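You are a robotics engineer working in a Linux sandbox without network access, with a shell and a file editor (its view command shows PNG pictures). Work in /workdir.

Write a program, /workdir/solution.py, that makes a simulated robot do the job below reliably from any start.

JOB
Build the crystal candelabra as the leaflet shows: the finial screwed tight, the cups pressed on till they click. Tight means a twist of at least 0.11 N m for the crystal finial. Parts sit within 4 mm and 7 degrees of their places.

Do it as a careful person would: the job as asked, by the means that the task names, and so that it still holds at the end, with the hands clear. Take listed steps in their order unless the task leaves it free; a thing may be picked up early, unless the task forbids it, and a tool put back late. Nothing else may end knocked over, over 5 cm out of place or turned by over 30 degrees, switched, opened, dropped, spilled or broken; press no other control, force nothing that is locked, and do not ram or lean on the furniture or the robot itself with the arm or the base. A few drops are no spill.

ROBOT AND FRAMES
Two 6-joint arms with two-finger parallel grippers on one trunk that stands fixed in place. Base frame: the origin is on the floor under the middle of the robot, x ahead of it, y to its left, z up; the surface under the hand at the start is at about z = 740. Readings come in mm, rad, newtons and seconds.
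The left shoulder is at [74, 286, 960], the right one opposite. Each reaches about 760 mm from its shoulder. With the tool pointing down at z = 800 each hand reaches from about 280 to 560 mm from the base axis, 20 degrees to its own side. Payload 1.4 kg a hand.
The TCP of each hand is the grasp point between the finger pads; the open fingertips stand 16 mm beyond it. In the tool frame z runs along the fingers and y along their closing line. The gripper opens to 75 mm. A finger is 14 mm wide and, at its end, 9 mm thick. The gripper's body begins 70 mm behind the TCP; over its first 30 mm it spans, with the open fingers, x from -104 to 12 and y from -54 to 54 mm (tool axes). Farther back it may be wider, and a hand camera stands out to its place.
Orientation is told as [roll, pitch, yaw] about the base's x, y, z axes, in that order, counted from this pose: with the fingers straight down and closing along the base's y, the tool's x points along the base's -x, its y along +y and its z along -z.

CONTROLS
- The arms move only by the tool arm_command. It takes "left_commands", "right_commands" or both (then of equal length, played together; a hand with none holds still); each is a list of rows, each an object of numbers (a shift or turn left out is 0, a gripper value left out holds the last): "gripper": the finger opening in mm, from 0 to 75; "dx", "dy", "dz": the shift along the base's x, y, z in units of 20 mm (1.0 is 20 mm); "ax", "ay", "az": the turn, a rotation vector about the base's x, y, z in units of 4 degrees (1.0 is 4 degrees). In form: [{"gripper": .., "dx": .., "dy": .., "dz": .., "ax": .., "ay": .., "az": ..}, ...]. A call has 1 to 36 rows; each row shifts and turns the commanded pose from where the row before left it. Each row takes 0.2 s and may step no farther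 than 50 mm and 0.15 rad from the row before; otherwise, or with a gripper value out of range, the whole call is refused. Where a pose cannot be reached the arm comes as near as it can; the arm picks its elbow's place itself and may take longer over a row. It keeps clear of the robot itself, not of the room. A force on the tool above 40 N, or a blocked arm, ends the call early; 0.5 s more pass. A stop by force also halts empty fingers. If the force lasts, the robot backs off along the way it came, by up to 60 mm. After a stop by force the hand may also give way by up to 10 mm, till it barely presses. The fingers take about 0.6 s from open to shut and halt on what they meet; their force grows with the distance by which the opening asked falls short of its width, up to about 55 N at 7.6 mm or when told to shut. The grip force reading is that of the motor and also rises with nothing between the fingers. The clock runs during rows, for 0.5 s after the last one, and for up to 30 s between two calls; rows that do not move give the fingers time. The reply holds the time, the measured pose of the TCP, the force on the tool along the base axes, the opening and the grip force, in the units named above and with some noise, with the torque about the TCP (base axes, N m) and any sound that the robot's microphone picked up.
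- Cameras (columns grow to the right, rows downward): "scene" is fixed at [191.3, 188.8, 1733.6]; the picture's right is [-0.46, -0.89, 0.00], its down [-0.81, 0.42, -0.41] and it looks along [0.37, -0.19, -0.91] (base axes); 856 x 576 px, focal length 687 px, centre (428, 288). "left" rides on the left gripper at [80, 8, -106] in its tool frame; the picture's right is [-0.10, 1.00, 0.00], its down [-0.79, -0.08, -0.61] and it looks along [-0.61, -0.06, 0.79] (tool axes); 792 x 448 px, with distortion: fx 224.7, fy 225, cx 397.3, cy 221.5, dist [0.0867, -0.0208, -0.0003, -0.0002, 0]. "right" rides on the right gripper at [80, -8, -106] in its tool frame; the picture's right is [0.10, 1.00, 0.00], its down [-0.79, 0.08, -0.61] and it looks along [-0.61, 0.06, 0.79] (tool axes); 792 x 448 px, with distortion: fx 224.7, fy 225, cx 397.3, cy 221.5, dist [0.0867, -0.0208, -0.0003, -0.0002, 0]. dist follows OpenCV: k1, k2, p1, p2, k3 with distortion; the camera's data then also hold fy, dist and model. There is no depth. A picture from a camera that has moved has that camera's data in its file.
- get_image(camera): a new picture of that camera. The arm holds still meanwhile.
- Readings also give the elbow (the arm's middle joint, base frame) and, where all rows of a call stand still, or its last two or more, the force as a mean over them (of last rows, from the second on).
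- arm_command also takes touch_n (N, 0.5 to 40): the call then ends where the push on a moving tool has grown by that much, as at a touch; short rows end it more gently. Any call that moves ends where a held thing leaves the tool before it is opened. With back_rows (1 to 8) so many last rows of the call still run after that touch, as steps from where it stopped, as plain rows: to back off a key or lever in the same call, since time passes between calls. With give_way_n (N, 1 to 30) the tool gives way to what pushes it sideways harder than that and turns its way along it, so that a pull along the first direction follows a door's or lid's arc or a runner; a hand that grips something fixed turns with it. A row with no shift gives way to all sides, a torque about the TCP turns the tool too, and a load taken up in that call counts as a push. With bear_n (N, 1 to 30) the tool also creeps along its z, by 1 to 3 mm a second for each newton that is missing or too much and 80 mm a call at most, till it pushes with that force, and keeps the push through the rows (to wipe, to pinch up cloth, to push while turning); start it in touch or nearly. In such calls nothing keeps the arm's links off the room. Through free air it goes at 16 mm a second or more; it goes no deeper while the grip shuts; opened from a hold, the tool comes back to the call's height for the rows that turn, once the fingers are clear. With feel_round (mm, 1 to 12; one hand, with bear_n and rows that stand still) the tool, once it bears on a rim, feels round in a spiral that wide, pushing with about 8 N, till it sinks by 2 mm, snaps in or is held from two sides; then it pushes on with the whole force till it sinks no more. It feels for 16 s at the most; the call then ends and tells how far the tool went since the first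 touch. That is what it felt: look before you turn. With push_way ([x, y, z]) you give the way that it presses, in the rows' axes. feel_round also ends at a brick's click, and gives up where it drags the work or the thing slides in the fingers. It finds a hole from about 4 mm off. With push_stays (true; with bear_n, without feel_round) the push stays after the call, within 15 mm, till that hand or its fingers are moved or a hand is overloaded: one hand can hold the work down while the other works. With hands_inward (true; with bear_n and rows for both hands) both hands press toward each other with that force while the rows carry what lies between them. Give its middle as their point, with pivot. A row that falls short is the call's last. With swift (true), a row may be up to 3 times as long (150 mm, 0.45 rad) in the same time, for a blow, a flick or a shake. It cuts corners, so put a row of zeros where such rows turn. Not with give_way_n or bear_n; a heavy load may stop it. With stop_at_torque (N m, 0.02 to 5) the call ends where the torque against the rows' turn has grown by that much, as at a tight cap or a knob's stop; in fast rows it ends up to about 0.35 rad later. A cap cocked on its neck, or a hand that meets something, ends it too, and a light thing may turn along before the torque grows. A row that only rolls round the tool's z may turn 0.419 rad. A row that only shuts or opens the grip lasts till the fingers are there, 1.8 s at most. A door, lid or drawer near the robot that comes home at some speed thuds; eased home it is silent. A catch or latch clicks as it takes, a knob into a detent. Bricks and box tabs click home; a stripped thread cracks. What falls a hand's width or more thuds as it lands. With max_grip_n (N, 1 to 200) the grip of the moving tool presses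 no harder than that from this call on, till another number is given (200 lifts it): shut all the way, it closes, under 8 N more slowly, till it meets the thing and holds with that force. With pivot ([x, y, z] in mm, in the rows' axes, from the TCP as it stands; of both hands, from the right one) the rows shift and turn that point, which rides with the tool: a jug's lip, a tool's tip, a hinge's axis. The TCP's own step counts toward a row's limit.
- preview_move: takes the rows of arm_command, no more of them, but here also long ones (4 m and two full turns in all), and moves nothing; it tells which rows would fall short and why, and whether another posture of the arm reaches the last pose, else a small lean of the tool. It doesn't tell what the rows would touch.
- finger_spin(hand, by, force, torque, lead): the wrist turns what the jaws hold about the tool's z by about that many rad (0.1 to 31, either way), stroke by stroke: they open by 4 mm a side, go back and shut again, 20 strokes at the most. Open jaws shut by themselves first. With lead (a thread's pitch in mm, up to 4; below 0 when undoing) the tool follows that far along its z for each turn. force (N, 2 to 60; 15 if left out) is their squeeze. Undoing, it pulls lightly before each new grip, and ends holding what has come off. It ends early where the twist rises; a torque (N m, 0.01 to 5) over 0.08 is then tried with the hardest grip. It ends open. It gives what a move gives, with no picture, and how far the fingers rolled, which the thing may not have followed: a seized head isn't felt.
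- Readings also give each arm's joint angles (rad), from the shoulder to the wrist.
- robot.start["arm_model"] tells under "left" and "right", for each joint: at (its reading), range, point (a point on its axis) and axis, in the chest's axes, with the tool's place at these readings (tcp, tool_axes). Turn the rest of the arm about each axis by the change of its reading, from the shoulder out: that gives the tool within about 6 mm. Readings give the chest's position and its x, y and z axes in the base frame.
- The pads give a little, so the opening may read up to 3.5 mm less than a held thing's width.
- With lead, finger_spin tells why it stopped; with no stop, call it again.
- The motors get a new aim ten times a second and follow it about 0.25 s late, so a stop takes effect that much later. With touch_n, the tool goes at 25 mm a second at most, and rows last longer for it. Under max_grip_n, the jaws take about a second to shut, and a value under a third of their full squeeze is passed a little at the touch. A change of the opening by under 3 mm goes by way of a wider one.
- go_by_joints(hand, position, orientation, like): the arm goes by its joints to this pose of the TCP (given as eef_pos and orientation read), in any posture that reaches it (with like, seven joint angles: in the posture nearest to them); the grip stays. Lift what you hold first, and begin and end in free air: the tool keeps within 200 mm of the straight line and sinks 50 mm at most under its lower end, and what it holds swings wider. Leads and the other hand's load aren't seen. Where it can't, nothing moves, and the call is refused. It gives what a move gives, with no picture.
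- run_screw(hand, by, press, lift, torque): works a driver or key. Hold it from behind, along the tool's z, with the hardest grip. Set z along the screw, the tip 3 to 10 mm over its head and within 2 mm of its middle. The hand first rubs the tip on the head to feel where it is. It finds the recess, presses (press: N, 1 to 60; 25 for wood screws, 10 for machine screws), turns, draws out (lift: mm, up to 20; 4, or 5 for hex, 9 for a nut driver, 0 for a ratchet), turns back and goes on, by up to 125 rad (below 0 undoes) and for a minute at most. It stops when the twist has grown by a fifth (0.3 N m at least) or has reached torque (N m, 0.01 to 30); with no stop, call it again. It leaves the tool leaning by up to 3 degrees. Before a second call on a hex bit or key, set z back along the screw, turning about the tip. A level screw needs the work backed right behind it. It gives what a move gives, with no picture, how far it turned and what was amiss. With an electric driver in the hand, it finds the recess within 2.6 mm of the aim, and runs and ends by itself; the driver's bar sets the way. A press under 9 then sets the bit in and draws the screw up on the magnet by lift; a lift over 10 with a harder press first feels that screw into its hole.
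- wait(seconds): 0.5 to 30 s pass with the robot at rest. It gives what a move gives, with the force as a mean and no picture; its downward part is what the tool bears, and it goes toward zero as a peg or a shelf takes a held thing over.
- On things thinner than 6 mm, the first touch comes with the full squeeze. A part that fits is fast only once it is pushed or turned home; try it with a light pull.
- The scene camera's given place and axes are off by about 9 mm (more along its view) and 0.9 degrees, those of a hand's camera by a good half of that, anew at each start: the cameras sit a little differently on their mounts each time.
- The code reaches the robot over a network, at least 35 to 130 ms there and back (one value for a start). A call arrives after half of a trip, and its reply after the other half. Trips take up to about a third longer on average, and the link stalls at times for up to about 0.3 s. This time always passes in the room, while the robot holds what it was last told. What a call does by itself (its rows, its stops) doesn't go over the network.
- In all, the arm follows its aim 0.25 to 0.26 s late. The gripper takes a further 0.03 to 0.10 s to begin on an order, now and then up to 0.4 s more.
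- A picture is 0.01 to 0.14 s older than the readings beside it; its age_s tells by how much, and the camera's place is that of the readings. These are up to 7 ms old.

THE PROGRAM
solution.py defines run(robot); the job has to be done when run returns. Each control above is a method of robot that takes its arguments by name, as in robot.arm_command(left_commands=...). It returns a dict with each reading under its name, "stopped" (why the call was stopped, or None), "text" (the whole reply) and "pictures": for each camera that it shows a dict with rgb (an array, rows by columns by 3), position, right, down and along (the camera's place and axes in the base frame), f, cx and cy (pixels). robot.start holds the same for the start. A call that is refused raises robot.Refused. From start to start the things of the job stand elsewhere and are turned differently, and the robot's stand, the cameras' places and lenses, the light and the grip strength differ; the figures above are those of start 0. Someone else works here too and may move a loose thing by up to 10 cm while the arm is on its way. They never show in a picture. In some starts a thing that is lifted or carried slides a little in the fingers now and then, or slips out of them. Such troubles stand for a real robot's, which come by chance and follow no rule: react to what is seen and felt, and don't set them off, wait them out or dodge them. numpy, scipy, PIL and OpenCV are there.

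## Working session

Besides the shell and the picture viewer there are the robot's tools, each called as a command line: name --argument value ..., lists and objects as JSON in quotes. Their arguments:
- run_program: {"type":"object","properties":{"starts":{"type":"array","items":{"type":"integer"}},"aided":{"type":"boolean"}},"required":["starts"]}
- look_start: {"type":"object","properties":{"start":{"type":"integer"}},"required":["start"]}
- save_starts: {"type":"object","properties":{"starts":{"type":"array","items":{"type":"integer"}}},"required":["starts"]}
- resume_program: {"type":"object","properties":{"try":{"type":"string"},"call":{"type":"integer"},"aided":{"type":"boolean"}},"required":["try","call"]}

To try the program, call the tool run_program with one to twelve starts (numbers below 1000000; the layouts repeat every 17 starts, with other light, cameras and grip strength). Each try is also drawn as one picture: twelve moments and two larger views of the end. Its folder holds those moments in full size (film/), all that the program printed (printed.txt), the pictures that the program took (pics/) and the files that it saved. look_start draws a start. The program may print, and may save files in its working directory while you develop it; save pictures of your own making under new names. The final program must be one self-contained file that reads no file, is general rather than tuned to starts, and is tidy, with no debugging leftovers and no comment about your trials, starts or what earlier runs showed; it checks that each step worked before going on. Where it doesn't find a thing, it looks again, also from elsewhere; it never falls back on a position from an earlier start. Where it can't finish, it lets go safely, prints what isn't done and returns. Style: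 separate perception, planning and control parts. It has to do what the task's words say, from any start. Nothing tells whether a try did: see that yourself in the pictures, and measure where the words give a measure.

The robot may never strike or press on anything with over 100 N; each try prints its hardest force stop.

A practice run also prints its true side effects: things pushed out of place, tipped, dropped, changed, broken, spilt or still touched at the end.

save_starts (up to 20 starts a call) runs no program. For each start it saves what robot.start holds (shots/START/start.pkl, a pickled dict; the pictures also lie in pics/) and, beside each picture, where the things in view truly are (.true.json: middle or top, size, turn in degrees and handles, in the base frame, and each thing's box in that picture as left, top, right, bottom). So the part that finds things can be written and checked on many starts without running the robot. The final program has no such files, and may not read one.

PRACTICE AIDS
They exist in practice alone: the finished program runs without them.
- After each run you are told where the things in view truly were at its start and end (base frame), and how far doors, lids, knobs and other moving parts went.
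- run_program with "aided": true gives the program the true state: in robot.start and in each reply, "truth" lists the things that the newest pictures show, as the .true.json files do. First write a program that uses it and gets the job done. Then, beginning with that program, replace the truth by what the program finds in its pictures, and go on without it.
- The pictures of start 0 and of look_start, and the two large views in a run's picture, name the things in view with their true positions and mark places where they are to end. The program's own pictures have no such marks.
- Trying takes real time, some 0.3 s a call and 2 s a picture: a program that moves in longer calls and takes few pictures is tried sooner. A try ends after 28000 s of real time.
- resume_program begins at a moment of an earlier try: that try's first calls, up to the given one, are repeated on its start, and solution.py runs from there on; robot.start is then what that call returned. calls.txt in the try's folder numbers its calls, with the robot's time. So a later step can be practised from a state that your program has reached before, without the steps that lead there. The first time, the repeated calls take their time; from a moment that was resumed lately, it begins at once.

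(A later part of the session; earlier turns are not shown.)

```bash
cd /workdir; cat src/70_job.py
```

```text
class Wrench:
    """A hand that turns the finial clockwise on its seat, in strokes from one yaw to another.

    Height is how far the finial is reckoned to be above its place.
    """

    OPENING, SNUG_TORQUE, PART_STROKE = FINIAL.width + 14, 0.13, 20 * DEG

    def __init__(self, arm, seat, tilt, height, low, high):
        self.arm, self.seat, self.tilt, self.low, self.high = arm, seat, tilt, low, high
        self.height = float(np.clip(height - 1, 1, THREAD_LENGTH))

    @property
    def yaw(self):
        yaw = yaw_and_tilt(inverse(self.seat.frame()) @ self.arm.gripper.world)[0]
        middle = (self.low + self.high) / 2
        return middle + wrapped(yaw - middle)

    def pose(self, yaw):
        return self.seat.frame(self.height) @ grip_on(FINIAL, yaw, self.tilt)

    def _sweep(self, end, **options):
        yaws = np.linspace(self.yaw, end, int(abs(end - self.yaw) / 0.135) + 2)[1:]
        self.arm.move([self.pose(yaw) for yaw in yaws], 43, **options)

    def regrip(self, squeeze):
        self.arm.set_grip(self.OPENING)
        self._sweep(self.high)
        self.arm.set_grip(0, max_grip_n=squeeze)
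        if abs(self.arm.width - FINIAL.width) > 5:
            raise Trouble(f'the fingers closed to {self.arm.width} mm on the finial')

    def _make_room(self, angle, squeeze):
        if self.yaw - angle < self.low:
            self.regrip(squeeze)

    def run_down(self):
        """Makes whole strokes until the finial is near its place. The first two press a little."""
        pushes = itertools.chain([2.0, 2.0], itertools.repeat(0.0))
        while self.height > 1.0:
            self._make_room(self.PART_STROKE, 25)
            self.height -= THREAD_PITCH * (self.yaw - self.low) / (2 * np.pi)
            self._sweep(self.low, push=next(pushes))

    def feel_on(self):
        """Makes part of a stroke. Returns whether the finial began to resist."""
        self._make_room(self.PART_STROKE / 2, 25)
        try:
            self._sweep(max(self.low, self.yaw - self.PART_STROKE), stop_at_torque=self.SNUG_TORQUE)
        except Resistance:
            return True
        return False

    def force_on(self, angle, squeeze):
        """Turns on by the angle, about the axis as the hand feels it."""
        self._make_room(angle, squeeze)
        aim = self.arm.aim
        axis = self.seat.point() + aim[:3, 3] - self.arm.gripper.position
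        self.arm.play(between(aim, turned(aim, -UP * angle, axis), 20))


class Handler:
    """Moves the hands about the scene: to look, to take a part and to set it down again."""

    def __init__(self, robot):
        self.link = Link(robot)
        self.arms = [Arm(self.link, side) for side in ('left', 'right')]
        self.scene = Scene(self.link, self.arms)
        self.worker, self.tours = self.arms[0], 0

    def other(self, arm):
        return next(other for other in self.arms if other is not arm)

    def held_by(self, arm):
        return next((thing for thing in self.scene.things if thing.parent is arm.gripper), None)

    def space(self, arm, opening=None, leave=()):
        """The room that the hand has with the other arm where it is now."""
        other = self.other(arm)
        return Space(self.scene, arm, opening, leave, other.skin(other.gripper.world))

    def travel(self, arm, goal, grip=None, ask_way=True):
        """Moves the hand through free air, once the other one has made way if need be."""
        if grip is None and (np.abs(difference(goal, arm.gripper.world)) < freedom(9, 2, 2)).all():
            return
        try:
            way = choose_route(self.space(arm, max(grip or 0, arm.width)), goal)
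        except Trouble:
            if not ask_way:
                raise
            self.park(self.other(arm), ask_way=False)
            way = choose_route(self.space(arm, max(grip or 0, arm.width)), goal)
        part = self.held_by(arm)
        arm.move(way, 26 if part else 40, grip, -part.kind.weight if part else 0, corners=True)

    def park(self, arm, ask_way=True):
        self.travel(arm, park_pose(arm), ask_way=ask_way)

    def approach(self, arm, poses, grip=None):
        """Goes to the first of the poses, with the other hand clear of them all."""
        space = self.space(arm, grip, leave=self.scene.things)
        if min(space.clearance(hand) for hand in poses) < 20:
            self.park(self.other(arm))
        self.travel(arm, poses[0], grip)

    def watch(self, worker, poses, opening, points):
        """Sends the other hand to where its camera sees the points."""
        watcher = self.other(worker)
        hand = choose_watch_pose(self.scene, watcher, worker, poses, opening, points)
        self.travel(watcher, hand, FULL_OPENING if watcher.width < 70 else None)

    def get_bearings(self):
        """Calibrates the cameras on the fingers and finds the mat, if need be from other places."""
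        pictures = self.link.readings['pictures']
        for attempt in range(4):
            views = [View(pictures[arm.side], arm.gripper.camera) for arm in self.arms]
            fits = [calibrate_mount(arm.gripper, [view]) for arm, view in zip(self.arms, views)]
            if min(fits) > 0.5 - 0.05 * attempt and self.scene.find_mat(views):
                return
            for arm in self.arms:
                arm.move([turned(park_pose(arm), (0, 6 * DEG * attempt, 0))], grip=FULL_OPENING)
            pictures = {arm.side: self.link.picture(arm.side) for arm in self.arms}
        raise Impasse('the fingers and the mat are not made out')

    def search(self):
        """Looks over the mat from one place after another, until nothing is missing."""
        for least in (0.42, 0.36, 0.33, Scene.SEEN):
            views = []
            for arm in self.arms:
                for hand in lookouts(self.scene, arm, self.tours):
                    self.travel(arm, hand, None if self.held_by(arm) else 20)
                    views.append(self.scene.snapshot(arm))
            self.scene.take_stock(views, least, fallen=bool(self.scene.upset) or self.tours > 3)
            self.tours += 1
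            if not self.scene.missing:
                return

    def confirm(self, outlines, things, least=0):
        """Raises trouble where one of the things does not get at least that verdict."""
        for thing in things:
            if thing in self.scene.things and verdict(outlines, thing) < least:
                self.scene.lose(thing)
                raise Trouble(f'the {thing.name} is not seen where it was')

    def observe(self, part, slip, arms=None):
        """Looks how the part lies in the hand or on its seat, and how the candelabra stands.

        Slip is how far the part may be from where it is thought to be. Returns the verdict on it.
        """
        foot, crown = self.scene.foot, self.scene.crown
        loose = {foot: freedom(1, 0.25, lift=0),
                 part: freedom(slip, 0.3 * slip, slip if part.kind.yaw_period else 0)}
        if crown.parent is foot and part is not crown:
            loose[crown] = freedom(0.4, 0.4, 2)
        guesses = {part: slips_of(part)} if is_held(part) else None
        outlines = self.scene.look(arms or self.arms, loose, guesses=guesses)
        self.confirm(outlines, [thing for thing in loose if thing is not part and arms is None])
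        return verdict(outlines, part)

    def locate(self, arm, part):
        """Takes a close look at a part that is about to be taken."""
        kind, lying = part.kind, abs(part.world[2, 2]) < 0.97
        slack = freedom(4, 0, 6 if lying else 3 if kind.yaw_period else 0,
                        lift=3 if part.parent in (self.scene.foot, self.scene.crown) else 0)
        guesses = None
        if part.parent is None and len(kind.rests) > 1 and part in self.scene.upset:
            guesses = {part: topplings_of(part)}
        outlines = self.scene.look([arm], {part: slack}, (16, 8, 3), guesses)
        self.confirm(outlines, [self.scene.crown] if self.scene.foot in part.lineage() else [])
        self.confirm(outlines, [part], least=1)

    def plan_taking(self, parts):
        """A way to take one of the parts. Where there is none, their places are doubted."""
        taking = choose_taking(self.scene, parts)
        if taking is None:
            for part in parts:
                self.scene.lose(part)
            raise Trouble(f'no hand can take the {parts[0].name}')
        return taking

    def close_on(self, arm, part, rough=False):
        """Shuts the fingers, which stand round the part. In a rough hold any width will do."""
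        arm.set_grip(0, max_grip_n=part.kind.squeeze)
        if arm.width < 3 or not (rough or abs(arm.width - part.kind.width) < 5):
            self.scene.lose(part)
            raise Trouble(f'the fingers closed to {arm.width} mm on the {part.name}')
        held = inverse(arm.gripper.world) @ part.world
        part.rest_on(arm.gripper, held if rough else centred(held, part.kind))

    def grasp(self, taking):
        """Brings a hand to a part and closes it."""
        arm, part = taking.arm, taking.part
        self.worker = arm
        arm.tried.append(taking.poses[-1])
        self.approach(arm, taking.poses, taking.opening)
        self.locate(arm, part)
        if part.kind in BEADS and taking.frame[:3, 2] @ part.world[:3, 2] < 0:
            part.world = part.kind.flipped(part.world)
        if np.linalg.norm(difference(part.world, taking.frame) * np.repeat([1, 40], 3)) > 12:
            raise Trouble(f'the {part.name} has been moved')
        grip = part.world @ taking.grip
        arm.move([shifted(grip, 35 * taking.way_out), raised(grip, 6)], 14)
        arm.steer(arm.gripper, grip[:3, 3], 1.8, 1.8)
        self.close_on(arm, part, taking.rough)

    def pick_up(self, taking):
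        """Lifts a part. One that could only be nipped is set down again in the open."""
        arm, part = taking.arm, taking.part
        lift = (25 + part.kind.sunk * (part.parent is not None)) / max(taking.way_out[2], 0.5)
        self.grasp(taking)
        arm.move([shifted(arm.gripper.world, taking.way_out * lift)], 10, push=-part.kind.weight)
        if taking.rough:
            self.set_down(arm)
        elif self.observe(part, 2.5, [arm]) < 0:
            raise Trouble(f'the {part.name} is not seen in the hand')

    def set_down(self, arm):
        """Puts what the hand holds on the mat. It is sought anew, for it may settle either way."""
        part = self.held_by(arm)
        if part is None:
            return
        high, low = choose_set_down(self.scene, arm, part)
        self.approach(arm, [high, low])
        self.observe(part, 2.5, [arm])
        low = raised(low, max(0, self.scene.level + 1 - part.kind.lowest(low @ part.local)))
        arm.move([low], 8, push=-part.kind.weight)
        arm.set_grip(part.kind.width + 12)
        self.scene.lose(part)
        arm.move([drawn_back(low, 45)], 16)

    def has_clicked(self, part, seat):
        near = np.linalg.norm(part.position - seat.point()) < 12
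        return part.kind is CUP and near and self.link.clicked

    def withdraw(self, seat):
        """Gets the working hand clear after a step has failed, with its part if it still has it."""
        arm = self.worker
        self.link.wait(0.5)
        arm.refresh()
        part = self.held_by(arm)
        if part and self.has_clicked(part, seat):
            self.scene.assign(part, seat)
            part.fixed = True
        elif part and arm.width > 0.4 * part.kind.width:
            rise = seat.depth + HOVER - seat.height_of(part)
            if rise > 0 and np.hypot(*unplace(seat.frame(), part.position)[:2]) < 15:
                arm.move([raised(arm.gripper.world, rise)], 8, push=-part.kind.weight)
            return
        elif part:
            self.scene.lose(part)
        if arm.width < seat.kind.width + 8:
            arm.set_grip(seat.kind.width + 12)
        space = self.space(arm)
        if space.clearance(arm.gripper.world) < 15 or space.height(arm.gripper.world) < 35:
            arm.move([drawn_back(arm.gripper.world, 45)], 16)


# ========================================================================== the job


class Builder(Handler):
    """Takes the leaflet's steps one by one, checks each, and tries again what did not work."""

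    TRIES_A_STEP, TRIES_IN_ALL = 9, 70

    def __init__(self, robot):
        super().__init__(robot)
        self.seat = self.scene.seats[0]

    def build(self):
        """Fills the seats in their order. The mat is looked over before and once more after."""
        self.get_bearings()
        failures = 0
        for _ in range(self.TRIES_IN_ALL):
            try:
                if failures:
                    self.recover(failures)
                elif not self.tours or not self.scene.unfinished():
                    self.search()
                if not self.scene.unfinished():
                    return
                self.seat = self.scene.unfinished()[0]
                self.complete(self.seat)
                failures = 0
            except Trouble as trouble:
                print(f'A step did not work: {trouble}.')
                failures += 1
                if failures == self.TRIES_A_STEP:
                    break
        raise Impasse('too many steps did not work')

    def recover(self, failures):
        """Clears up after a failed step. After several, the part is taken afresh."""
        self.withdraw(self.seat)
        if failures % 4 == 0:
            self.set_down(self.worker)
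        if self.scene.missing or failures % 3 == 0:
            self.search()

    def complete(self, seat):
        """Brings a part to the seat, unless one sits there loosely, and makes it fast."""
        if seat.bearer not in self.scene.things:
            raise Impasse(f'the {seat.bearer.name} is not found')
        part, self.link.clicked = self.scene.occupant(seat), False
        if part:
            self.grasp(self.plan_taking([part]))
        else:
            part = self.fetch(seat)
            self.link.clicked = False
            self.align(self.worker, part, seat)
            self.enter(self.worker, part, seat)
        finish = {CUP: self.press, FINIAL: self.tighten}.get(seat.kind, self.slide)
        finish(self.worker, part, seat)
        self.let_go(self.worker, part, seat)

    def spares(self, kind):
        if not self.scene.spares(kind):
            self.search()
        if not self.scene.spares(kind):
            raise Impasse(f'no {kind.name} is found')
        return self.scene.spares(kind)

    def fetch(self, seat):
        """Carries a part over the seat. One that is held amiss is set down and taken anew."""
        for _ in range(5):
            if not self.held_by(self.worker):
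                self.pick_up(self.plan_taking(self.spares(seat.kind)))
            arm, part, poses = self.worker, self.held_by(self.worker), None
            if part and part.kind is seat.kind:
                space = seating_space(self.scene, arm, part, seat)
                poses = choose_seating(space, seat, inverse(part.local))[1]
            if poses:
                mouth = np.array([seat.point(seat.depth + height) + 8 * heading(angle)
                                  for height in np.linspace(-10, 25, 8) for angle in range(6)])
                passed = [poses[0], *poses[-2:], arm.gripper.world]
                self.watch(arm, passed, part.kind.width + 12, mouth)
                self.travel(arm, poses[0])
                return part
            self.set_down(arm)
            self.search()
        raise Trouble(f'no grip on the {seat.kind.name} suits its place')

    def align(self, arm, part, seat):
        """Brings the part that the hand holds to just over where it enters its seat."""
        if self.observe(part, 2.5) < 1:
            raise Trouble(f'the {part.name} is not seen in the hand')
        goal = carrying(arm.gripper.world, part, seat.frame(seat.depth + 13))
        arm.move([goal], 8, push=-part.kind.weight)
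        arm.steer(part, seat.point(seat.depth + 7), 2, 2.5)
        if self.observe(part, 1) < 1:
            raise Trouble(f'the {part.name} is not seen in the hand')

    def enter(self, arm, part, seat):
        """Lowers the part into the mouth of its seat. On the rim, it lightly feels round."""
        arm.steer(part, seat.point(seat.depth + 3), 0.6, 2.2)
        offsets = [np.zeros(3)] * 8 + [(1.4 + 0.08 * k) * heading(0.55 * k) for k in range(20)]
        for k, offset in enumerate(offsets):
            sideways = (seat.point(seat.depth) + offset - part.position) * (1, 1, 0)
            arm.inch(part, sideways - 3 * UP * (k < 6), boldness=0.5)
            if seat.height_of(part) < seat.depth - 3.5 or self.has_clicked(part, seat):
                return
        raise Trouble(f'the {part.name} does not enter')

    def slide(self, arm, part, seat):
        """Lowers the part that has entered its seat as far as the hand can go along."""
        low, start = release_height(seat, inverse(part.local)), seat.height_of(part)
        for height in np.linspace(start, low, int(np.ceil(max(start - low, 0) / 32)) + 1)[1:]:
            goal = carrying(arm.gripper.world, part, seat.frame(height))
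            arm.move([goal], 7, push=-part.kind.weight)
            if seat.height_of(part) > height + 9:
                break

    def press(self, arm, part, seat):
        """Presses a cup on its pin until it clicks. Between tries it settles in open fingers."""
        for _ in range(2):
            rest = arm.aim
            for push in (3, 6, 9):
                arm.play(between(arm.aim, stepped(rest, arm.spring(push)), 8))
                if self.link.clicked and push > 5:
                    break
            arm.play(between(arm.aim, rest, 14))
            if self.link.clicked:
                part.fixed = True
                return
            arm.set_grip(CUP.width + 7)
            part.rest_on(seat.bearer, raised(seat.local, 1.5))
            self.close_on(arm, part)
        raise Trouble('the cup does not click')

    def tighten(self, arm, part, seat):
        """Turns the finial down stroke by stroke, until the whole candelabra turns along.

        The felt holds the foot with about twice the twist that the finial needs. A hand that lies
        too flat to turn the finial leaves it loose on the rod, to be taken anew.
        """
        tilt, height = yaw_and_tilt(inverse(part.local))[1], seat.height_of(part)
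        if tilt > 52 * DEG:
            part.rest_on(seat.bearer, raised(seat.local, THREAD_LENGTH))
            return
        self.scene.assign(part, seat)
        space = Space(self.scene, arm, Wrench.OPENING, [part])
        wrench = Wrench(arm, seat, tilt, height, *stroke_range(space, seat, tilt))
        poses = [wrench.pose(yaw) for yaw in np.linspace(wrench.low, wrench.high, 13)]
        self.watch(arm, poses, Wrench.OPENING, place(self.scene.crown.world, CROWN.skin[::40]))
        wrench.run_down()
        for _ in range(int(2 * np.pi * (THREAD_LENGTH + 1) / THREAD_PITCH / Wrench.PART_STROKE)):
            resists = wrench.feel_on()
            if (self.crown_turn(arm) > 2.5 * DEG or resists) and self.cinch(wrench):
                part.fixed = True
                return
        raise Trouble('the finial does not get tight')

    def crown_turn(self, worker):
        """Has the other hand look how far the crown has turned clockwise since it was last seen."""
        foot, crown, before = self.scene.foot, self.scene.crown, self.scene.crown.local
        guesses = [before @ upright(0, 0, 0, -yaw * DEG) for yaw in (8, 16, 24)]
        loose = {foot: freedom(2, 0.25, lift=0), crown: freedom(0.3, 0.3, 4)}
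        self.scene.look([self.other(worker)], loose, guesses={crown: guesses})
        return wrapped(yaw_of(before) - yaw_of(crown.local), CROWN.yaw_period)

    def cinch(self, wrench):
        """Turns on in small steps with a firm grip. Tells whether the crown has gone along."""
        wrench.regrip(40)
        self.crown_turn(wrench.arm)
        twist = 0.0
        for _ in range(15):
            wrench.force_on(3.5 * DEG, 40)
            twist += self.crown_turn(wrench.arm)
            if twist > 3.5 * DEG:
                return True
        return False

    def let_go(self, arm, part, seat):
        arm.set_grip(part.kind.width + 12)
        self.scene.assign(part, seat)
        arm.move([drawn_back(arm.gripper.world, 45)], 16)
        if self.observe(part, 1.5) < 1 and not part.fixed:
            self.scene.lose(part)
            raise Trouble(f'the {part.name} is not seen in its place')

    def stand_down(self):
        """Lets go of whatever a hand still has, and takes both hands clear of the work."""
        if self.scene.mat is None:
            return
        steps = [(self.park, self.worker), (self.park, self.other(self.worker))]
        if self.scene.unfinished():
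            steps = [(self.withdraw, self.seat), (self.set_down, self.worker)] + steps
        for step, argument in steps:
            try:
                step(argument)
            except Trouble as trouble:
                print(f'While clearing away: {trouble}.')


def run(robot):
    builder = Builder(robot)
    try:
        builder.build()
    except Impasse as impasse:
        print(f'Stopping: {impasse}.')
    builder.stand_down()
    left = [seat.kind.name for seat in builder.scene.unfinished()]
    print('Not done: ' + ', '.join(left) + '.' if left else 'The candelabra is built.')
```

```bash
cd /workdir; cat src/50_plan.py
```

```text
# ========================================================================= planning

LOOK_HEIGHT, HOVER = 55.0, 20.0
NARROW_COST, SET_DOWN_COST, NIP_COST = 6.0, 10.0, 20.0


def tool_axes(yaw, tilt):
    """The fingers pointing down, tilted forward and then turned about the vertical."""
    return turn(UP * yaw) @ turn((0, -tilt, 0)) @ FINGERS_DOWN


def yaw_and_tilt(hand):
    return np.arctan2(-hand[0, 1], hand[1, 1]), np.arctan2(-hand[2, 0], -hand[2, 2])


def grip_on(kind, yaw, tilt):
    """The pose of the hand that holds a part, in the part's frame."""
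    axes = tool_axes(yaw, tilt)
    return pose(UP * kind.grip_height - axes[:, 2] * kind.grip_depth, axes)


def centred(held, kind):
    """A part's pose in the tool frame once the closing fingers have lined it up between them."""
    middle = place(held, UP * kind.grip_height)
    held = turned(held, swing(held[:3, 2], held[:3, 2] * (1, 0, 1)), middle)
    return shifted(held, middle * (0, -1, 0))


def between(start, end, spacing):
    """Poses from start to end at about that spacing, a degree counting as 5 mm."""
    step = difference(end, start)
    count = int(np.ceil(max(np.linalg.norm(step[:3]), 290 * np.linalg.norm(step[3:]), 1) / spacing))
    return [stepped(start, step * k / count) for k in range(1, count + 1)]


def carrying(hand, part, goal):
    """The hand's pose that brings the part which it holds to the goal, with the least turn."""
    held = hand @ part.local
    hand = turned(hand, swing(held[:3, 2], goal[:3, 2]), held[:3, 3])
    if part.kind.yaw_period:
        twist = wrapped(yaw_of(goal) - yaw_of(hand @ part.local), part.kind.yaw_period)
        hand = turned(hand, UP * twist, held[:3, 3])
    return shifted(hand, goal[:3, 3] - held[:3, 3])


class Space:
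    """The room that one hand has among the things and beside the points on the other arm.

    Whatever lies close to the rest, the spot on which a part is taken or set, is left out.
    The gap to the other arm is widened each time that the robot has stopped for it.
    """

    LEAST_STRAIN, ARM_GAP = 0.68, 6.0

    def __init__(self, scene, arm, opening=None, leave=(), other_arm=(), rest=None):
        self.scene, self.arm = scene, arm
        self.shells = arm.gripper.shells(arm.width if opening is None else opening)
        clouds = [np.zeros((0, 3))]
        for thing in scene.things:
            if thing.parent is arm.gripper and thing not in leave:
                self.shells += [(thing.local, hull) for hull in thing.kind.envelope]
            elif thing not in leave:
                clouds.append(place(thing.world, thing.kind.skin))
        points = np.vstack(clouds)
        if rest is not None:
            x, y, z = (points - rest).T
            points = points[(np.hypot(x, y) > 32) | (np.abs(z + 7) > 9)]
        self.points = np.vstack([points, np.reshape(other_arm, (-1, 3))])
        self.arm_gap = self.ARM_GAP + 12 * min(arm.link.near_misses, 3)
        self.pads = np.repeat([0, self.arm_gap], [len(points), len(other_arm)])
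        self.corners = np.vstack([place(frame, hull.corners) for frame, hull in self.shells])

    def clearance(self, hand, enough=30.0):
        """The distance from the hand in that pose to the nearest thing, or to the leaflet."""
        points = unplace(hand, self.points)
        beyond = unplace(self.scene.mat.world, place(hand, self.corners))[:, 0].max()
        nearest = min(enough, MAT_SIZE[0] / 2 + 70 - beyond)
        for frame, hull in self.shells:
            offsets, reach = points - place(frame, hull.centre), hull.radius + self.arm_gap
            near = np.einsum('ij,ij->i', offsets, offsets) < (reach + nearest) ** 2
            if near.any():
                gaps = hull.distance(unplace(frame, points[near])) - self.pads[near]
                nearest = min(nearest, gaps.min())
        return nearest

    def height(self, hand):
        corners = place(hand, self.corners)
        return (corners[:, 2] - self.scene.ground(corners)).min()

    def is_roomy(self, hand):
        return self.clearance(hand) > 25 and self.arm.margin(hand) > 0.03

    def strain(self, poses):
        """A cost for working in these poses.

        It is high near the joints' stops, near other things, and near a grip that has been tried.
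        """
        gap, margin = 25.0, 0.5
        for hand in poses[::-1]:
            gap = self.clearance(hand, gap)
            if gap < 1.5 or self.height(hand) < -1:
                return np.inf
        for hand in (poses[0], poses[-2], poses[-1]):
            margin = min(margin, self.arm.margin(hand))
            if margin < 0.02:
                return np.inf
        novelty = [np.linalg.norm(difference(poses[-1], hand) / freedom(20, 25, 25))
                   for hand in self.arm.tried]
        return 0.1 / margin + 12 / gap + 4 * np.exp(-np.square(novelty)).sum()


def park_pose(arm):
    """A pose high on the arm's own side, clear of all the work."""
    side = np.sign(arm.shoulder[1])
    return pose((340, 270 * side, TABLE_HEIGHT + 260), tool_axes(-20 * DEG * side, 25 * DEG))


def detours(space, end, level):
    """An end of a way, and poses to go round by: drawn in, or raised to the level and above.

    From low beside the foot, the hand may also be drawn out from under the crown. The parking
    pose serves where the wrist can't turn the short way round.
    """
    inward = unit((space.arm.shoulder - end[:3, 3]) * (1, 1, 0))
    rises = {0.0} | {level - end[2, 3] + extra for extra in (0, 35, 70, 120)}
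    shifts = [UP * rise + inward * back
              for rise in sorted(rises) for back in (0, 70, 140) if rise or back]
    offset = end[:3, 3] - space.scene.foot.position
    if np.linalg.norm(offset) < 190 and offset[2] < 130:
        shifts += [unit(offset * (1, 1, 0)) * out + UP * rise
                   for out in (50, 100) for rise in (15, 80)]
    return [end, park_pose(space.arm)] + [shifted(end, shift) for shift in shifts]


def length_of(way):
    return sum(np.linalg.norm(a[:3, 3] - b[:3, 3]) + 10 for a, b in zip(way, way[1:]) if a is not b)


def choose_route(space, goal):
    """The shortest clear way to the goal through at most two other poses.

    The room that it leaves may be as small as that at either end, but grows away from them.
    """
    arm, start = space.arm, space.arm.gripper.world
    if space.clearance(goal) < 0:
        raise Trouble(f'the place for the {arm.side} hand is not free')
    room_at_ends = np.array([(space.clearance(end), space.height(end)) for end in (start, goal)])
    ends, shortfalls = np.array([start[:3, 3], goal[:3, 3]]), {}

    def shortfall(a, b):
        """By how much the leg from a to b lacks room at the worst; infinite if by much."""
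        worst = 0.0
        for hand in between(a, b, 14):
            away = np.linalg.norm(ends - hand[:3, 3], axis=1, keepdims=True)
            gap, height = np.minimum((room_at_ends - 2 + 0.2 * away).min(axis=0), 24)
            worst = max(worst, gap - space.clearance(hand, 24), height - space.height(hand))
            if worst > 10:
                return np.inf
        return worst if all(arm.margin(hand) > 0 for hand in between(a, b, 90)) else np.inf

    def is_clear(a, b, allowed):
        if a is not b and (id(a), id(b)) not in shortfalls:
            shortfalls[id(a), id(b)] = shortfall(a, b)
        return a is b or shortfalls[id(a), id(b)] < allowed

    level = ends[:, 2].max()
    ways = sorted(itertools.product([start], detours(space, start, level),
                                    detours(space, goal, level), [goal]), key=length_of)
    for allowed, (_, a, b, _) in itertools.product((0.5, 5, 10), ways):
        if all(is_clear(*leg, allowed) for leg in ((start, a), (b, goal), (a, b))):
            return [hand for hand in (a, b) if hand is not start and hand is not goal] + [goal]
    raise Trouble(f'the {arm.side} hand has no clear way')


def bearing(arm, point):
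    return azimuth(point - arm.shoulder)


def awkwardness(arm, hand):
    """A cost for how far the hand is turned away from the direction in which its arm reaches."""
    off = wrapped(yaw_and_tilt(hand)[0] - bearing(arm, hand[:3, 3]))
    return 0.5 * off ** 2 if abs(off) < 112 * DEG else np.inf


def least_strained(space, options, bound=np.inf):
    """Of the options, each a cost and poses, the one with the least sum of cost and strain."""
    best = (bound, None)
    for cost, poses in sorted(options, key=first):
        if cost + Space.LEAST_STRAIN < best[0]:
            best = min(best, (cost + space.strain(poses), poses), key=first)
    return best if best[1] else (np.inf, None)


def overreach(arm, part):
    """A cost for how far a part lies on the other arm's side."""
    return max(0, -part.position[1] * np.sign(arm.shoulder[1])) / 50


def ledge_under(kind, point):
    """Where a part that stands or hangs with its base at the point is borne."""
    return point + UP * kind.sunk * (kind is DROP)


def release_height(seat, grip):
    """How far above its place a part is let go. The hand must not meet the rod or the mat."""
    if seat.kind not in BEADS:
        return 2.0 if seat.kind is DROP else 0.0
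    over_rod = seat.depth - grip[2, 3] - 56 / max(-grip[2, 2], 0.1)
    over_mat = 15 - seat.local[2, 3] - place(grip, (102, 0, -95))[2]
    return max(0.0, over_rod, over_mat)


def seating_space(scene, arm, part, seat):
    rest = ledge_under(part.kind, seat.point())
    return Space(scene, arm, part.kind.width + 12, [part], rest=rest)


def choose_seating(space, seat, grip):
    """The easiest poses through which a hand with that grip seats a part, after their cost."""
    if seat.kind.yaw_period:
        spins = np.arange(4) * seat.kind.yaw_period
    else:
        spins = (bearing(space.arm, seat.point()) - yaw_of(seat.frame()) - yaw_and_tilt(grip)[0]
                 + np.arange(-96, 97, 12) * DEG)
    options = []
    for spin in spins if 10 * DEG < yaw_and_tilt(grip)[1] < 108 * DEG else []:
        high, low = (seat.frame(height) @ upright(0, 0, 0, spin) @ grip
                     for height in (seat.depth + HOVER, release_height(seat, grip)))
        options.append((awkwardness(space.arm, low),
                        [high, *between(high, low, 30), drawn_back(low, 45)]))
    return least_strained(space, options)


def settlings(kind, tilt):
    """Ways to set down a part held at that tilt: cost, the hand's tilt and turn, the part's rest.

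    The best leave it upright, or else lying with its top away from the arm.
    """
    options = []
    for rest in {*kind.rests, *-kind.rests}:
        lying = abs(np.sin(rest)) > 0.1
        tolerance = 15 * DEG if lying else 32 * DEG * kind.radius / kind.height
        for hand_tilt in {np.clip(wrapped(tilt - rest), -limit * DEG, (15 + limit) * DEG)
                          for limit in (15, 30)}:
            miss = wrapped(tilt - rest - hand_tilt) / tolerance
            for off in np.array([0, 40, -40, 70, -70, 100, -100]) * DEG:
                top = lying * wrapped(off + np.pi * (rest < 0))
                cost = 0.5 * rest ** 2 + 1.2 * top ** 2 + miss ** 2 + 0.3 * off ** 2
                options.append((cost, hand_tilt, off, rest))
    return sorted(options)


def choose_set_down(scene, arm, part):
    """Poses through which the hand sets its part down on the mat, with room to take it anew."""
    kind = part.kind
    taken = np.vstack([place(thing.world, thing.kind.skin) for thing in scene.things
                       if thing is not part])
    ways, options = settlings(kind, yaw_and_tilt(inverse(part.local))[1])[:12], []
    for spot in place(scene.mat.world, [(x, y, 0) for x in (-110, -70, -30, 40)
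                                        for y in range(-300, 301, 40)]):
        room = np.hypot(*(taken - spot)[:, :2].T).min() - max(kind.radius, kind.height / 2)
        away = np.linalg.norm((spot - arm.shoulder)[:2])
        for cost, tilt, off, rest in ways if room > 15 and away < 500 else []:
            yaw = bearing(arm, spot) + off
            hand = pose(rotation=tool_axes(yaw, tilt))
            hand = shifted(hand, spot - kind.middle(hand @ part.local))
            lowest = min(kind.lowest(hand @ part.local), place(hand, FINGERTIPS)[:, 2].min())
            hand = raised(hand, scene.level + 1.5 - lowest)
            again = tool_axes(yaw + np.pi * (rest < 0), (-10 if rest else 40) * DEG)
            again = pose(spot + UP * 20, again)
            poses = [raised(hand, LOOK_HEIGHT), raised(again, LOOK_HEIGHT), again, hand,
                     drawn_back(hand, 45)]
            options.append((cost + 60 / room + away / 200, poses))
    poses = least_strained(Space(scene, arm, kind.width + 12, [part]), options)[1]
    if poses is None:
        raise Trouble(f'there is no room to set the {part.name} down')
    return poses[0], poses[-2]


def takings(arm, part, frame, tilt):
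    """Ways to take a part in that frame at that tilt against it: their cost and the hand's poses.

    The hand comes from above, or else from behind.
    """
    kind, on_end = part.kind, abs(frame[2, 2]) > 0.97
    ahead = (heading(bearing(arm, frame[:3, 3])) if on_end else -UP) @ frame[:3, :3]
    lift = max(LOOK_HEIGHT, kind.sunk + 15 if part.parent else 0)
    floor, options = kind.lowest(frame), []
    for spin in azimuth(ahead) + np.arange(0, 360, 12 if on_end else 180) * DEG:
        hand = frame @ grip_on(kind, spin, tilt)
        hand = raised(hand, max(0, floor + 1.5 - place(hand, FINGERTIPS)[:, 2].min()))
        cost, (yaw, hand_tilt) = awkwardness(arm, hand), yaw_and_tilt(hand)
        if np.isfinite(cost) and -38 * DEG < hand_tilt < 63 * DEG:
            ways = [(0, UP)] + [(1.5, unit(0.35 * UP - heading(yaw)))] * (part.parent is None)
            options += [(cost + extra, [shifted(hand, way * lift), shifted(hand, way * 25), hand])
                        for extra, way in ways]
    return options


def nips(arm, part, opening):
    """Ways to nip a loose part with the fingertips, if need be askew or near an end.

    Each is a cost and the hand's poses. The hand comes along its fingers, or from behind.
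    """
    kind, floor, options = part.kind, part.kind.lowest(part.world), []
    for share, off, tilt, lean in itertools.product(
            (0.5, 0.8, 0.2), np.arange(-100, 101, 10) * DEG,
            np.array([55, 50, 45, 35, 20, 0, -25]) * DEG, np.arange(-45, 46, 15) * DEG):
        point = place(part.world, UP * share * kind.height)
        yaw = bearing(arm, point) + off
        axes = turn(heading(yaw) * lean) @ tool_axes(yaw, tilt)
        hand = pose(point - 11 * axes[:, 2], axes)
        lowest = place(hand, FINGERTIPS)[:, 2].min() - (opening / 2 + 7) * abs(axes[2, 1])
        if lowest > floor - 4:
            hand = raised(hand, max(0, floor + 1.5 - lowest))
            skew = np.arcsin(np.clip(axes[:, 1] @ part.world[:3, 2], -1, 1))
            cost = (4 * lean ** 2 + 2 * np.sin(2 * skew) ** 2 + 0.5 * off ** 2 + abs(share - 0.5)
                    + 2 * overreach(arm, part))
            options += [(cost, [shifted(hand, way * LOOK_HEIGHT), shifted(hand, way * 25), hand])
                        for way in (-axes[:, 2], unit(0.35 * UP - heading(yaw)))]
    return options


class Taking:
    """How an arm takes a part that it sees in that frame: the hand's opening and its poses.

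    A rough one is only good for drawing the part into the open.
    """

    def __init__(self, arm, part, frame, opening, poses, rough=False):
        self.arm, self.part, self.frame, self.opening, self.poses = arm, part, frame, opening, poses
        self.rough = rough
        self.grip = inverse(frame) @ poses[-1]
        self.way_out = unit(poses[0][:3, 3] - poses[-1][:3, 3])


def easiest_taking(scene, part, narrow, bound):
    """The cost of the easiest way to take the part for its seat, if under the bound, and that way.

    A grip with which the hand can't seat the part is the last choice, for it needs setting down.
    With narrow, the fingers open less, and may brush what stands beside the part.
    """
    kind, seat, best = part.kind, scene.seat_for(part), (bound, None)
    tilts = [(0.15 * rank, tilt) for rank, tilt in enumerate(seat.tilts)]
    tilts += sorted((1.5 + min(abs(tilt - seat.tilts[0]), 1.5), tilt)
                    for tilt in np.arange(-180, 180, 10) * DEG)
    frames = [part.world] + [kind.flipped(part.world)] * (kind in BEADS)
    for arm in sorted(scene.arms, key=lambda arm: np.linalg.norm(part.position - arm.shoulder)):
        crossing = overreach(arm, part)
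        at_part = Space(scene, arm, kind.width + (3 if narrow else 20), [part],
                        rest=ledge_under(kind, part.position) if part.parent else None)
        at_seat = seating_space(scene, arm, part, seat)
        for (tilt_cost, tilt), frame in itertools.product(tilts, frames):
            spare = best[0] - crossing - tilt_cost - Space.LEAST_STRAIN
            options = takings(arm, part, frame, tilt) if spare > Space.LEAST_STRAIN else []
            for group in [[option] for option in options] if kind.yaw_period else [options]:
                cost, poses = least_strained(at_part, group, spare)
                if poses:
                    taking = Taking(arm, part, frame, kind.width + (11 if narrow else 20), poses)
                    onward = min(choose_seating(at_seat, seat, taking.grip)[0],
                                 SET_DOWN_COST + 2 * settlings(kind, tilt)[0][0])
                    best = min(best, (crossing + tilt_cost + cost + onward, taking), key=first)
    return best


def easiest_nip(scene, parts, bound):
    """The easiest rough taking of one of the parts, or None if none costs less than the bound."""
    best = None
    for part, arm, spare in itertools.product(parts, scene.arms, (24, 11)):
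        opening = part.kind.width + spare
        cost, poses = least_strained(Space(scene, arm, opening), nips(arm, part, opening), bound)
        if poses:
            bound, best = cost, Taking(arm, part, part.world, opening, poses, rough=True)
    return best


def choose_taking(scene, parts):
    """How to take one of the parts, upright and near ones first, or else to nip a loose one."""
    parts = sorted(parts, key=lambda part: np.hypot(*part.position[:2]) + 1e3 * lean_of(part.world))
    bound, best = np.inf, None
    for narrow, (rank, part) in itertools.product((False, True), enumerate(parts)):
        extra = 2 * rank + NARROW_COST * narrow
        cost, taking = easiest_taking(scene, part, narrow, bound - extra)
        if taking:
            bound, best = cost + extra, taking
    loose = [part for part in parts if part.parent is None and bound > NIP_COST]
    return easiest_nip(scene, loose, bound - NIP_COST) or best


def watch_poses(arm, target, other_eye):
    """Poses from which to watch the target, with costs: best near and across the other's sight."""
    options = [(-0.4, arm.gripper.world)]
    for yaw in bearing(arm, target) + np.arange(-60, 61, 20) * DEG:
        for tilt, back, up in ((25, 70, 50), (25, 105, 70), (35, 80, 30), (35, 115, 50),
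                               (35, 130, 60), (35, 150, 70), (35, 170, 75), (35, 190, 80),
                               (35, 225, 90), (35, 265, 100)):
            position = target - heading(yaw) * back + UP * up
            options.append((0.0, pose(position, tool_axes(yaw, tilt * DEG))))
    for cost, hand in options:
        eye = hand @ arm.gripper.camera.local
        sight = target - eye[:3, 3]
        in_line = np.cos(azimuth(sight) - azimuth(target - other_eye)) ** 2
        off_centre = 1 - unit(sight) @ eye[:3, 2]
        yield cost + np.linalg.norm(sight) / 120 + 2.5 * in_line + 6 * off_centre, hand


def choose_watch_pose(scene, arm, worker, poses, opening, points):
    """A pose from which the arm's camera sees the points, clear of the working hand.

    That one goes through the poses, and works in the first.
    """
    swept = np.vstack([worker.skin(hand, opening) for hand in poses] + [points])
    space = Space(scene, arm, FULL_OPENING, other_arm=swept)
    covers = [Body('', [hull], poses[0] @ frame) for frame, hull in worker.gripper.shells(opening)]
    covers += [thing for thing in scene.things if thing.parent is not worker.gripper]
    other_eye = place(poses[0], worker.gripper.camera.local[:3, 3])
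    (mount, _), *shells = arm.gripper.shells(FULL_OPENING)
    best = (np.inf, None)
    for cost, hand in sorted(watch_poses(arm, points.mean(axis=0), other_eye), key=first):
        if cost < best[0] and space.is_roomy(hand):
            own = [Body('', [hull], hand @ frame) for frame, hull in shells]
            hidden = behind(place(hand, mount[:3, 3]), points, covers + own)
            best = min(best, (cost + 3 * hidden.mean(), hand), key=first)
    if best[1] is None:
        raise Trouble(f'the {arm.side} hand finds no place to watch from')
    return best[1]


# Places over the mat's left half, as ahead, across, height and yaw in degrees, a row for a tour.
LOOKOUTS = (((-110, 230, 215, 0), (-130, 110, 215, -10)),
            ((-40, 300, 190, -35), (-150, 40, 190, -25), (0, 170, 230, -45)),
            ((-170, 300, 200, 15), (-60, 200, 170, 30), (-170, 150, 160, -40)))


def lookouts(scene, arm, tour):
    """Free poses from which the hand's camera looks over its side of the mat."""
    side, space, poses = np.sign(arm.shoulder[1]), Space(scene, arm, 20), []
    for ahead, across, height, yaw in LOOKOUTS[tour % len(LOOKOUTS)]:
        axes = tool_axes(side * yaw * DEG, 18 * DEG)
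        hands = [scene.mat.world @ pose((ahead - back, side * across, height), axes)
                 for back in (0, 40, 80)]
        poses += [hand for hand in hands if space.is_roomy(hand)][:1]
    return poses


def stroke_range(space, seat, tilt):
    """The widest run of yaws through which the hand can turn a part on its seat and leave it."""
    yaws = bearing(space.arm, seat.point()) - yaw_of(seat.frame()) + np.arange(-60, 61, 10) * DEG
    hands = [seat.frame(4) @ grip_on(seat.kind, yaw, tilt) for yaw in yaws]
    free = [min(space.arm.margin(hand), space.arm.margin(drawn_back(hand, 45))) > 0.06
            and space.clearance(hand) > 8 for hand in hands]
    runs = [(j - i, yaws[i], yaws[j]) for i in range(len(yaws)) for j in range(i + 2, len(yaws))
            if all(free[i:j + 1])]
    if not runs:
        raise Trouble(f'there is no room to turn the {seat.kind.name}')
    return max(runs)[1:]
```

```bash
cd /workdir; cat src/60_control.py src/40_arm_model.py
```

```text
# ========================================================================== control


class Resistance(Trouble):
    """A turn has ended at the torque that was asked for."""


class Link:
    """The robot, its latest readings, whether it has heard a click, and if its arms came near."""

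    def __init__(self, robot):
        self.robot, self.readings = robot, robot.start
        self.clicked, self.near_misses = False, 0

    def _take(self, reply):
        self.readings = reply
        self.near_misses += 'other arm' in reply['text']
        self.clicked |= any(line.startswith('heard') and ('snap' in line or 'click' in line)
                            for line in reply['text'].split('\n'))

    def command(self, **arguments):
        """Returns why the move ended early or fell short, if it did."""
        try:
            self._take(self.robot.arm_command(**arguments))
        except self.robot.Refused as refusal:
            raise Trouble(f'the robot refused a move: {refusal}')
        short = [line for line in self.readings['text'].split('\n') if 'out of reach' in line]
        return self.readings['stopped'] or ' '.join(short)

    def wait(self, seconds):
        self._take(self.robot.wait(seconds=seconds))

    def picture(self, camera):
        return self.robot.get_image(camera=camera)['pictures'][camera]


class Arm:
    """One arm. It takes true poses in the scene's frame and allows for its own errors.

    Tried lists the poses at which it has been sent to grip something.
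    """

    MAX_ROWS, ROW_KEYS = 36, ('dx', 'dy', 'dz', 'ax', 'ay', 'az')
    ROW_UNITS = np.repeat([20, 4 * DEG], 3)
    STIFFNESS = np.array([80.0, 80, 80, 10, 10, 10])
    FRICTION_LAG = np.array([3.5, 8.5, 7, 10, 3, 3]) / 1000

    def __init__(self, link, side):
        self.link, self.side = link, side
        self.chain = Chain(link.readings, side)
        self.shoulder = self.chain.points[0]
        self.deviation = Deviation(self.chain)
        self.aim, self.lead, self.tried = self.reading, np.zeros(6), []
        picture = link.readings['pictures'][side]
        axes = turn(rotvec_of(np.array([picture[key] for key in ('right', 'down', 'along')]).T))
        self.gripper = Gripper(side, self.reading, pose(picture['position'], axes))

    def read(self, name):
        return np.array(self.link.readings[f'{self.side}_{name}'], float)

    @property
    def reading(self):
        return pose(self.read('eef_pos'),
                    Rotation.from_euler('xyz', self.read('orientation')).as_matrix() @ FINGERS_DOWN)

    @property
    def angles(self):
        return self.read('joint angles')[self.chain.used]

    @property
    def width(self):
        return float(self.read('width'))

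    def refresh(self):
        self.gripper.world = stepped(self.reading, self.deviation.at(self.angles)[0])
        self.gripper.open_to(self.width)

    def doubt(self):
        return 1.5 * self.deviation.at(self.angles)[1] + freedom(0.7, 0.15, 0.15)

    def learn(self):
        """Takes the gripper's present pose as what a picture has shown."""
        self.deviation.learn(self.angles, difference(self.gripper.world, self.reading),
                             self.gripper.doubt)

    def forget(self):
        self.deviation = Deviation(self.chain)

    def _solve(self, hand):
        """The reading and the joint angles at which the hand truly has that pose."""
        angles = self.angles
        for _ in range(2):
            reading = stepped(hand, -self.deviation.at(angles)[0])
            solved = self.chain.solve(reading, angles)
            if solved is None:
                return reading, None
            angles = solved
        return stepped(hand, -self.deviation.at(angles)[0]), angles

    def margin(self, hand):
        """How much room the joints have with the hand in that pose; negative if out of reach."""
        reading = stepped(hand, -difference(self.gripper.world, self.reading))
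        angles = self.chain.solve(reading, self.angles)
        return -1.0 if angles is None else self.chain.margin(angles)

    def skin(self, hand, opening=None):
        """Points on the hand and the forearm, with the hand in that pose."""
        points = place(hand, self.gripper.skin(self.width if opening is None else opening))
        angles = self._solve(hand)[1]
        if angles is None:
            return points
        elbow, wrist = self.chain.forward(angles)[2][2:4]
        return np.vstack([points, tube(elbow, wrist, 50).skin()])

    def _joint_step(self, angles, change):
        return difference(self.chain.forward(angles + change)[0], self.chain.forward(angles)[0])

    def _windup(self, angles, push):
        """How far the joints' aims must lead for the hand to push straight down with that force."""
        return -push / 1000 * self.chain.forward(angles)[1][2] / self.STIFFNESS

    def spring(self, push):
        """The step by which the aim must lead for the hand to push down with that force."""
        return self._joint_step(self.angles, self._windup(self.angles, push))

    def _track_play(self, last_steps, motion):
        """Keeps up with how far each joint's aim leads it, and with the flanks of the backlash."""
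        jacobian, deviation = self.chain.forward(self.angles)[1], self.deviation
        for change in np.linalg.solve(jacobian, last_steps.T).T:
            self.lead = np.clip(self.lead + change, -self.FRICTION_LAG, self.FRICTION_LAG)
        if np.linalg.norm(motion[:3]) < 12 and np.linalg.norm(motion[3:]) < 2 * DEG:
            change = np.linalg.solve(jacobian[:3, :3], motion[:3])
            deviation.flanks = np.clip(deviation.flanks + change / deviation.BACKLASH, -1, 1)
        else:
            deviation.flanks = (self.lead / self.FRICTION_LAG)[:3]

    def play(self, aims, grip=None, **options):
        """Sends one row for each aim."""
        while aims:
            batch, aims = aims[:self.MAX_ROWS], aims[self.MAX_ROWS:]
            steps = np.array([difference(b, a) for a, b in zip([self.aim] + batch, batch)])
            rows = [dict(zip(self.ROW_KEYS, row)) for row in (steps / self.ROW_UNITS).tolist()]
            if grip is not None:
                rows[0]['gripper'] = float(np.clip(grip, 0, FULL_OPENING))
            before = self.reading
            stopped = self.link.command(**{f'{self.side}_commands': rows}, **options)
            self._track_play(steps[-4:], difference(self.reading, before))
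            self.aim = self.reading if stopped else batch[-1]
            self.refresh()
            if stopped:
                raise (Resistance if 'torque grew' in stopped else Trouble)(
                    f'the {self.side} hand stopped: {stopped}')

    def move(self, poses, pace=30.0, grip=None, push=0.0, corners=False, **options):
        """Goes through the poses by at most pace a row, aiming ahead by what friction holds back.

        Push is the downward force to exert on the way. With corners, it halts at each pose.
        """
        aims, before = [self.aim], self.angles
        for hand in poses:
            reading, angles = self._solve(hand)
            if angles is not None:
                lag = np.clip(angles - before, -self.FRICTION_LAG, self.FRICTION_LAG)
                lead = self._joint_step(angles, lag + self._windup(angles, push))
                reading = stepped(reading, lead)
                before = angles
            aims += aims[-1:] * (corners and len(aims) > 1) + between(aims[-1], reading, pace)
        if len(aims) > 3:
            aims.insert(-1, stepped(aims[-2], 0.7 * difference(aims[-1], aims[-2])))
            aims.insert(1, stepped(aims[0], 0.3 * difference(aims[1], aims[0])))
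        self.play(aims[1:], grip, **options)

    def _stiff_rates(self, body):
        """How a body that rides on the hand shifts with each of the arm's three stiff joints."""
        jacobian = self.chain.forward(self.angles)[1][:, :3]
        return jacobian[:3] + np.cross(jacobian[3:].T, body.position - self.gripper.position).T

    def inch(self, body, shift, pace=8.0, boldness=0.6):
        """Shifts such a body a little, taking up that share of the joints' play on the way."""
        rates = self._stiff_rates(body)
        change = np.linalg.solve(rates, shift)
        worthwhile = np.abs(change) * np.linalg.norm(rates, axis=0) > 0.3
        change += boldness * worthwhile * (np.sign(change) * self.FRICTION_LAG[:3] - self.lead[:3])
        goal = stepped(self.aim, self._joint_step(self.angles, np.r_[change, 0, 0, 0]))
        self.play(between(self.aim, goal, pace) + [goal])

    def steer(self, body, goal, sideways, upwards=1.5):
        """Lets such a body glide down until it is that near the goal, working against friction.

        A joint that has overshot takes up less of its play the next time.
        """
        origin = self.aim[:3, 3] + goal - body.position
        boldness, ways = np.full(3, 0.6), np.zeros(3)
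        for _ in range(16):
            error = goal - body.position
            if np.linalg.norm(error[:2]) < sideways and abs(error[2]) < upwards:
                return
            if np.linalg.norm(self.aim[:3, 3] + error - origin) > 22:
                break
            rise = max(error[2], -3) if abs(error[2]) > upwards else min(error[2], 0)
            shift = np.r_[error[:2], rise]
            way = np.sign(np.linalg.solve(self._stiff_rates(body), shift))
            boldness[way * ways < 0] *= 0.6
            self.inch(body, shift, boldness=boldness)
            ways = way
        if np.linalg.norm((goal - body.position) / (sideways, sideways, upwards)) > 2.5:
            raise Trouble(f'the {self.side} hand does not get to its place')

    def set_grip(self, width, **options):
        self.play([self.aim], width, **options)
# ================================================================== model of an arm


class Chain:
    """An arm's joints, as the robot describes them."""

    def __init__(self, start, side):
        model = start['arm_model'][side]
        self.used = np.nonzero(np.any(model['axis'], axis=1))[0]
        chest = pose(start['chest position'], np.array(start['chest axes']).T)
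        self.rest = np.array(model['at'])[self.used]
        self.low, self.high = np.array(model['range'])[self.used].T
        self.points = place(chest, model['point'])[self.used]
        self.axes = unit(np.array(model['axis'])[self.used] @ chest[:3, :3].T)
        self.tool = chest @ pose(model['tcp'], turn(rotvec_of(np.array(model['tool_axes']).T)))

    def forward(self, angles):
        """The tool's pose, its Jacobian, and a point on each joint's axis."""
        rotation, shift = np.eye(3), np.zeros(3)
        points, axes = np.zeros((2, len(angles), 3))
        for i, change in enumerate(angles - self.rest):
            points[i], axes[i] = rotation @ self.points[i] + shift, rotation @ self.axes[i]
            rotation = rotation @ turn(self.axes[i] * change)
            shift = points[i] - rotation @ self.points[i]
        tool = pose(shift, rotation) @ self.tool
        return tool, np.c_[np.cross(axes, tool[:3, 3] - points), axes].T, points

    def solve(self, goal, angles):
        """The joint angles nearest to the given ones that reach the goal, or None."""
        scale = np.repeat([1, 200], 3)
        for _ in range(25):
            tool, jacobian, _ = self.forward(angles)
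            error, jacobian = difference(goal, tool) * scale, jacobian * scale[:, None]
            if np.abs(error).max() < 0.3:
                return angles
            step = np.linalg.solve(jacobian.T @ jacobian + 20 * np.eye(6), jacobian.T @ error)
            moved = np.clip(angles + step / max(1, 2 * np.abs(step).max()), self.low, self.high)
            if np.abs(moved - angles).max() < 1e-4:
                break
            angles = moved
        return None

    def margin(self, angles):
        """How far the nearest joint is from its stop, or the elbow from being stretched out."""
        return min((angles - self.low).min(), (self.high - angles).min(), angles[2] - 0.35)


class Deviation:
    """How the hand's true pose differs from the motors' reading, learnt from the pictures.

    A Kalman filter holds the big joints' backlash, the joints' offsets, their sag, the offsets of
    hand and base, and a remainder that counts only near the pose of the last picture. Flanks
    tells for each big joint, from -1 to 1, on which side of its backlash it stands.
    """

    BACKLASH = np.array([1.0, 0.6, 0.5]) / 1000
    LASTING = np.r_[0.6 * BACKLASH, np.full(6, 2 * DEG), 0.005, 0.005, 0.02, np.full(3, 4),
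                    np.full(3, DEG), np.full(3, 8)]
    PASSING = freedom(0.9, 0.2, 0.2)
    LINK_WEIGHTS = np.array([0, 12.7, 9.8, 3.9, 3.9, 6.9])

    def __init__(self, chain):
        self.chain, self.seen_at, self.flanks = chain, np.eye(4), np.zeros(3)
        self.state = np.r_[self.BACKLASH, np.zeros(len(self.LASTING) + 3)]
        self.covariance = np.diag(np.r_[self.LASTING, self.PASSING] ** 2)

    def _model(self, angles):
        tool, jacobian, points = self.chain.forward(angles)
        centres = (points + np.vstack([points[1:], tool[:3, 3]])) / 2
        torques = [self.LINK_WEIGHTS[i:] @ np.cross(centres[i:] - points[i], -UP)
                   @ jacobian[3:, i] / 1000 for i in (1, 2, 3)]
        rates = np.hstack([-jacobian[:, :3] * self.flanks, jacobian, jacobian[:, 1:4] * torques,
                           np.kron(np.eye(2), tool[:3, :3]), np.eye(6, 3), np.eye(6)])
        away = np.linalg.norm(difference(tool, self.seen_at) * np.repeat([1, 200], 3))
        keep = np.r_[np.ones(len(self.LASTING)), np.full(6, np.exp(-away / 120))]
        covariance = self.covariance * np.outer(keep, keep)
        covariance[-6:, -6:] += np.diag((1.02 - keep[-1] ** 2) * self.PASSING ** 2)
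        return tool, rates, self.state * keep, covariance

    def at(self, angles):
        """The step from the read pose to the true one, and its standard deviation."""
        _, rates, state, covariance = self._model(angles)
        return rates @ state, np.sqrt(np.diag(rates @ covariance @ rates.T))

    def learn(self, angles, step, doubt):
        self.seen_at, rates, state, covariance = self._model(angles)
        noise = np.diag(doubt ** 2 + freedom(0.1, 0.02, 0.02) ** 2)
        gain = covariance @ rates.T @ np.linalg.inv(rates @ covariance @ rates.T + noise)
        self.state = state + gain @ (step - rates @ state)
        self.covariance = covariance - gain @ rates @ covariance
```

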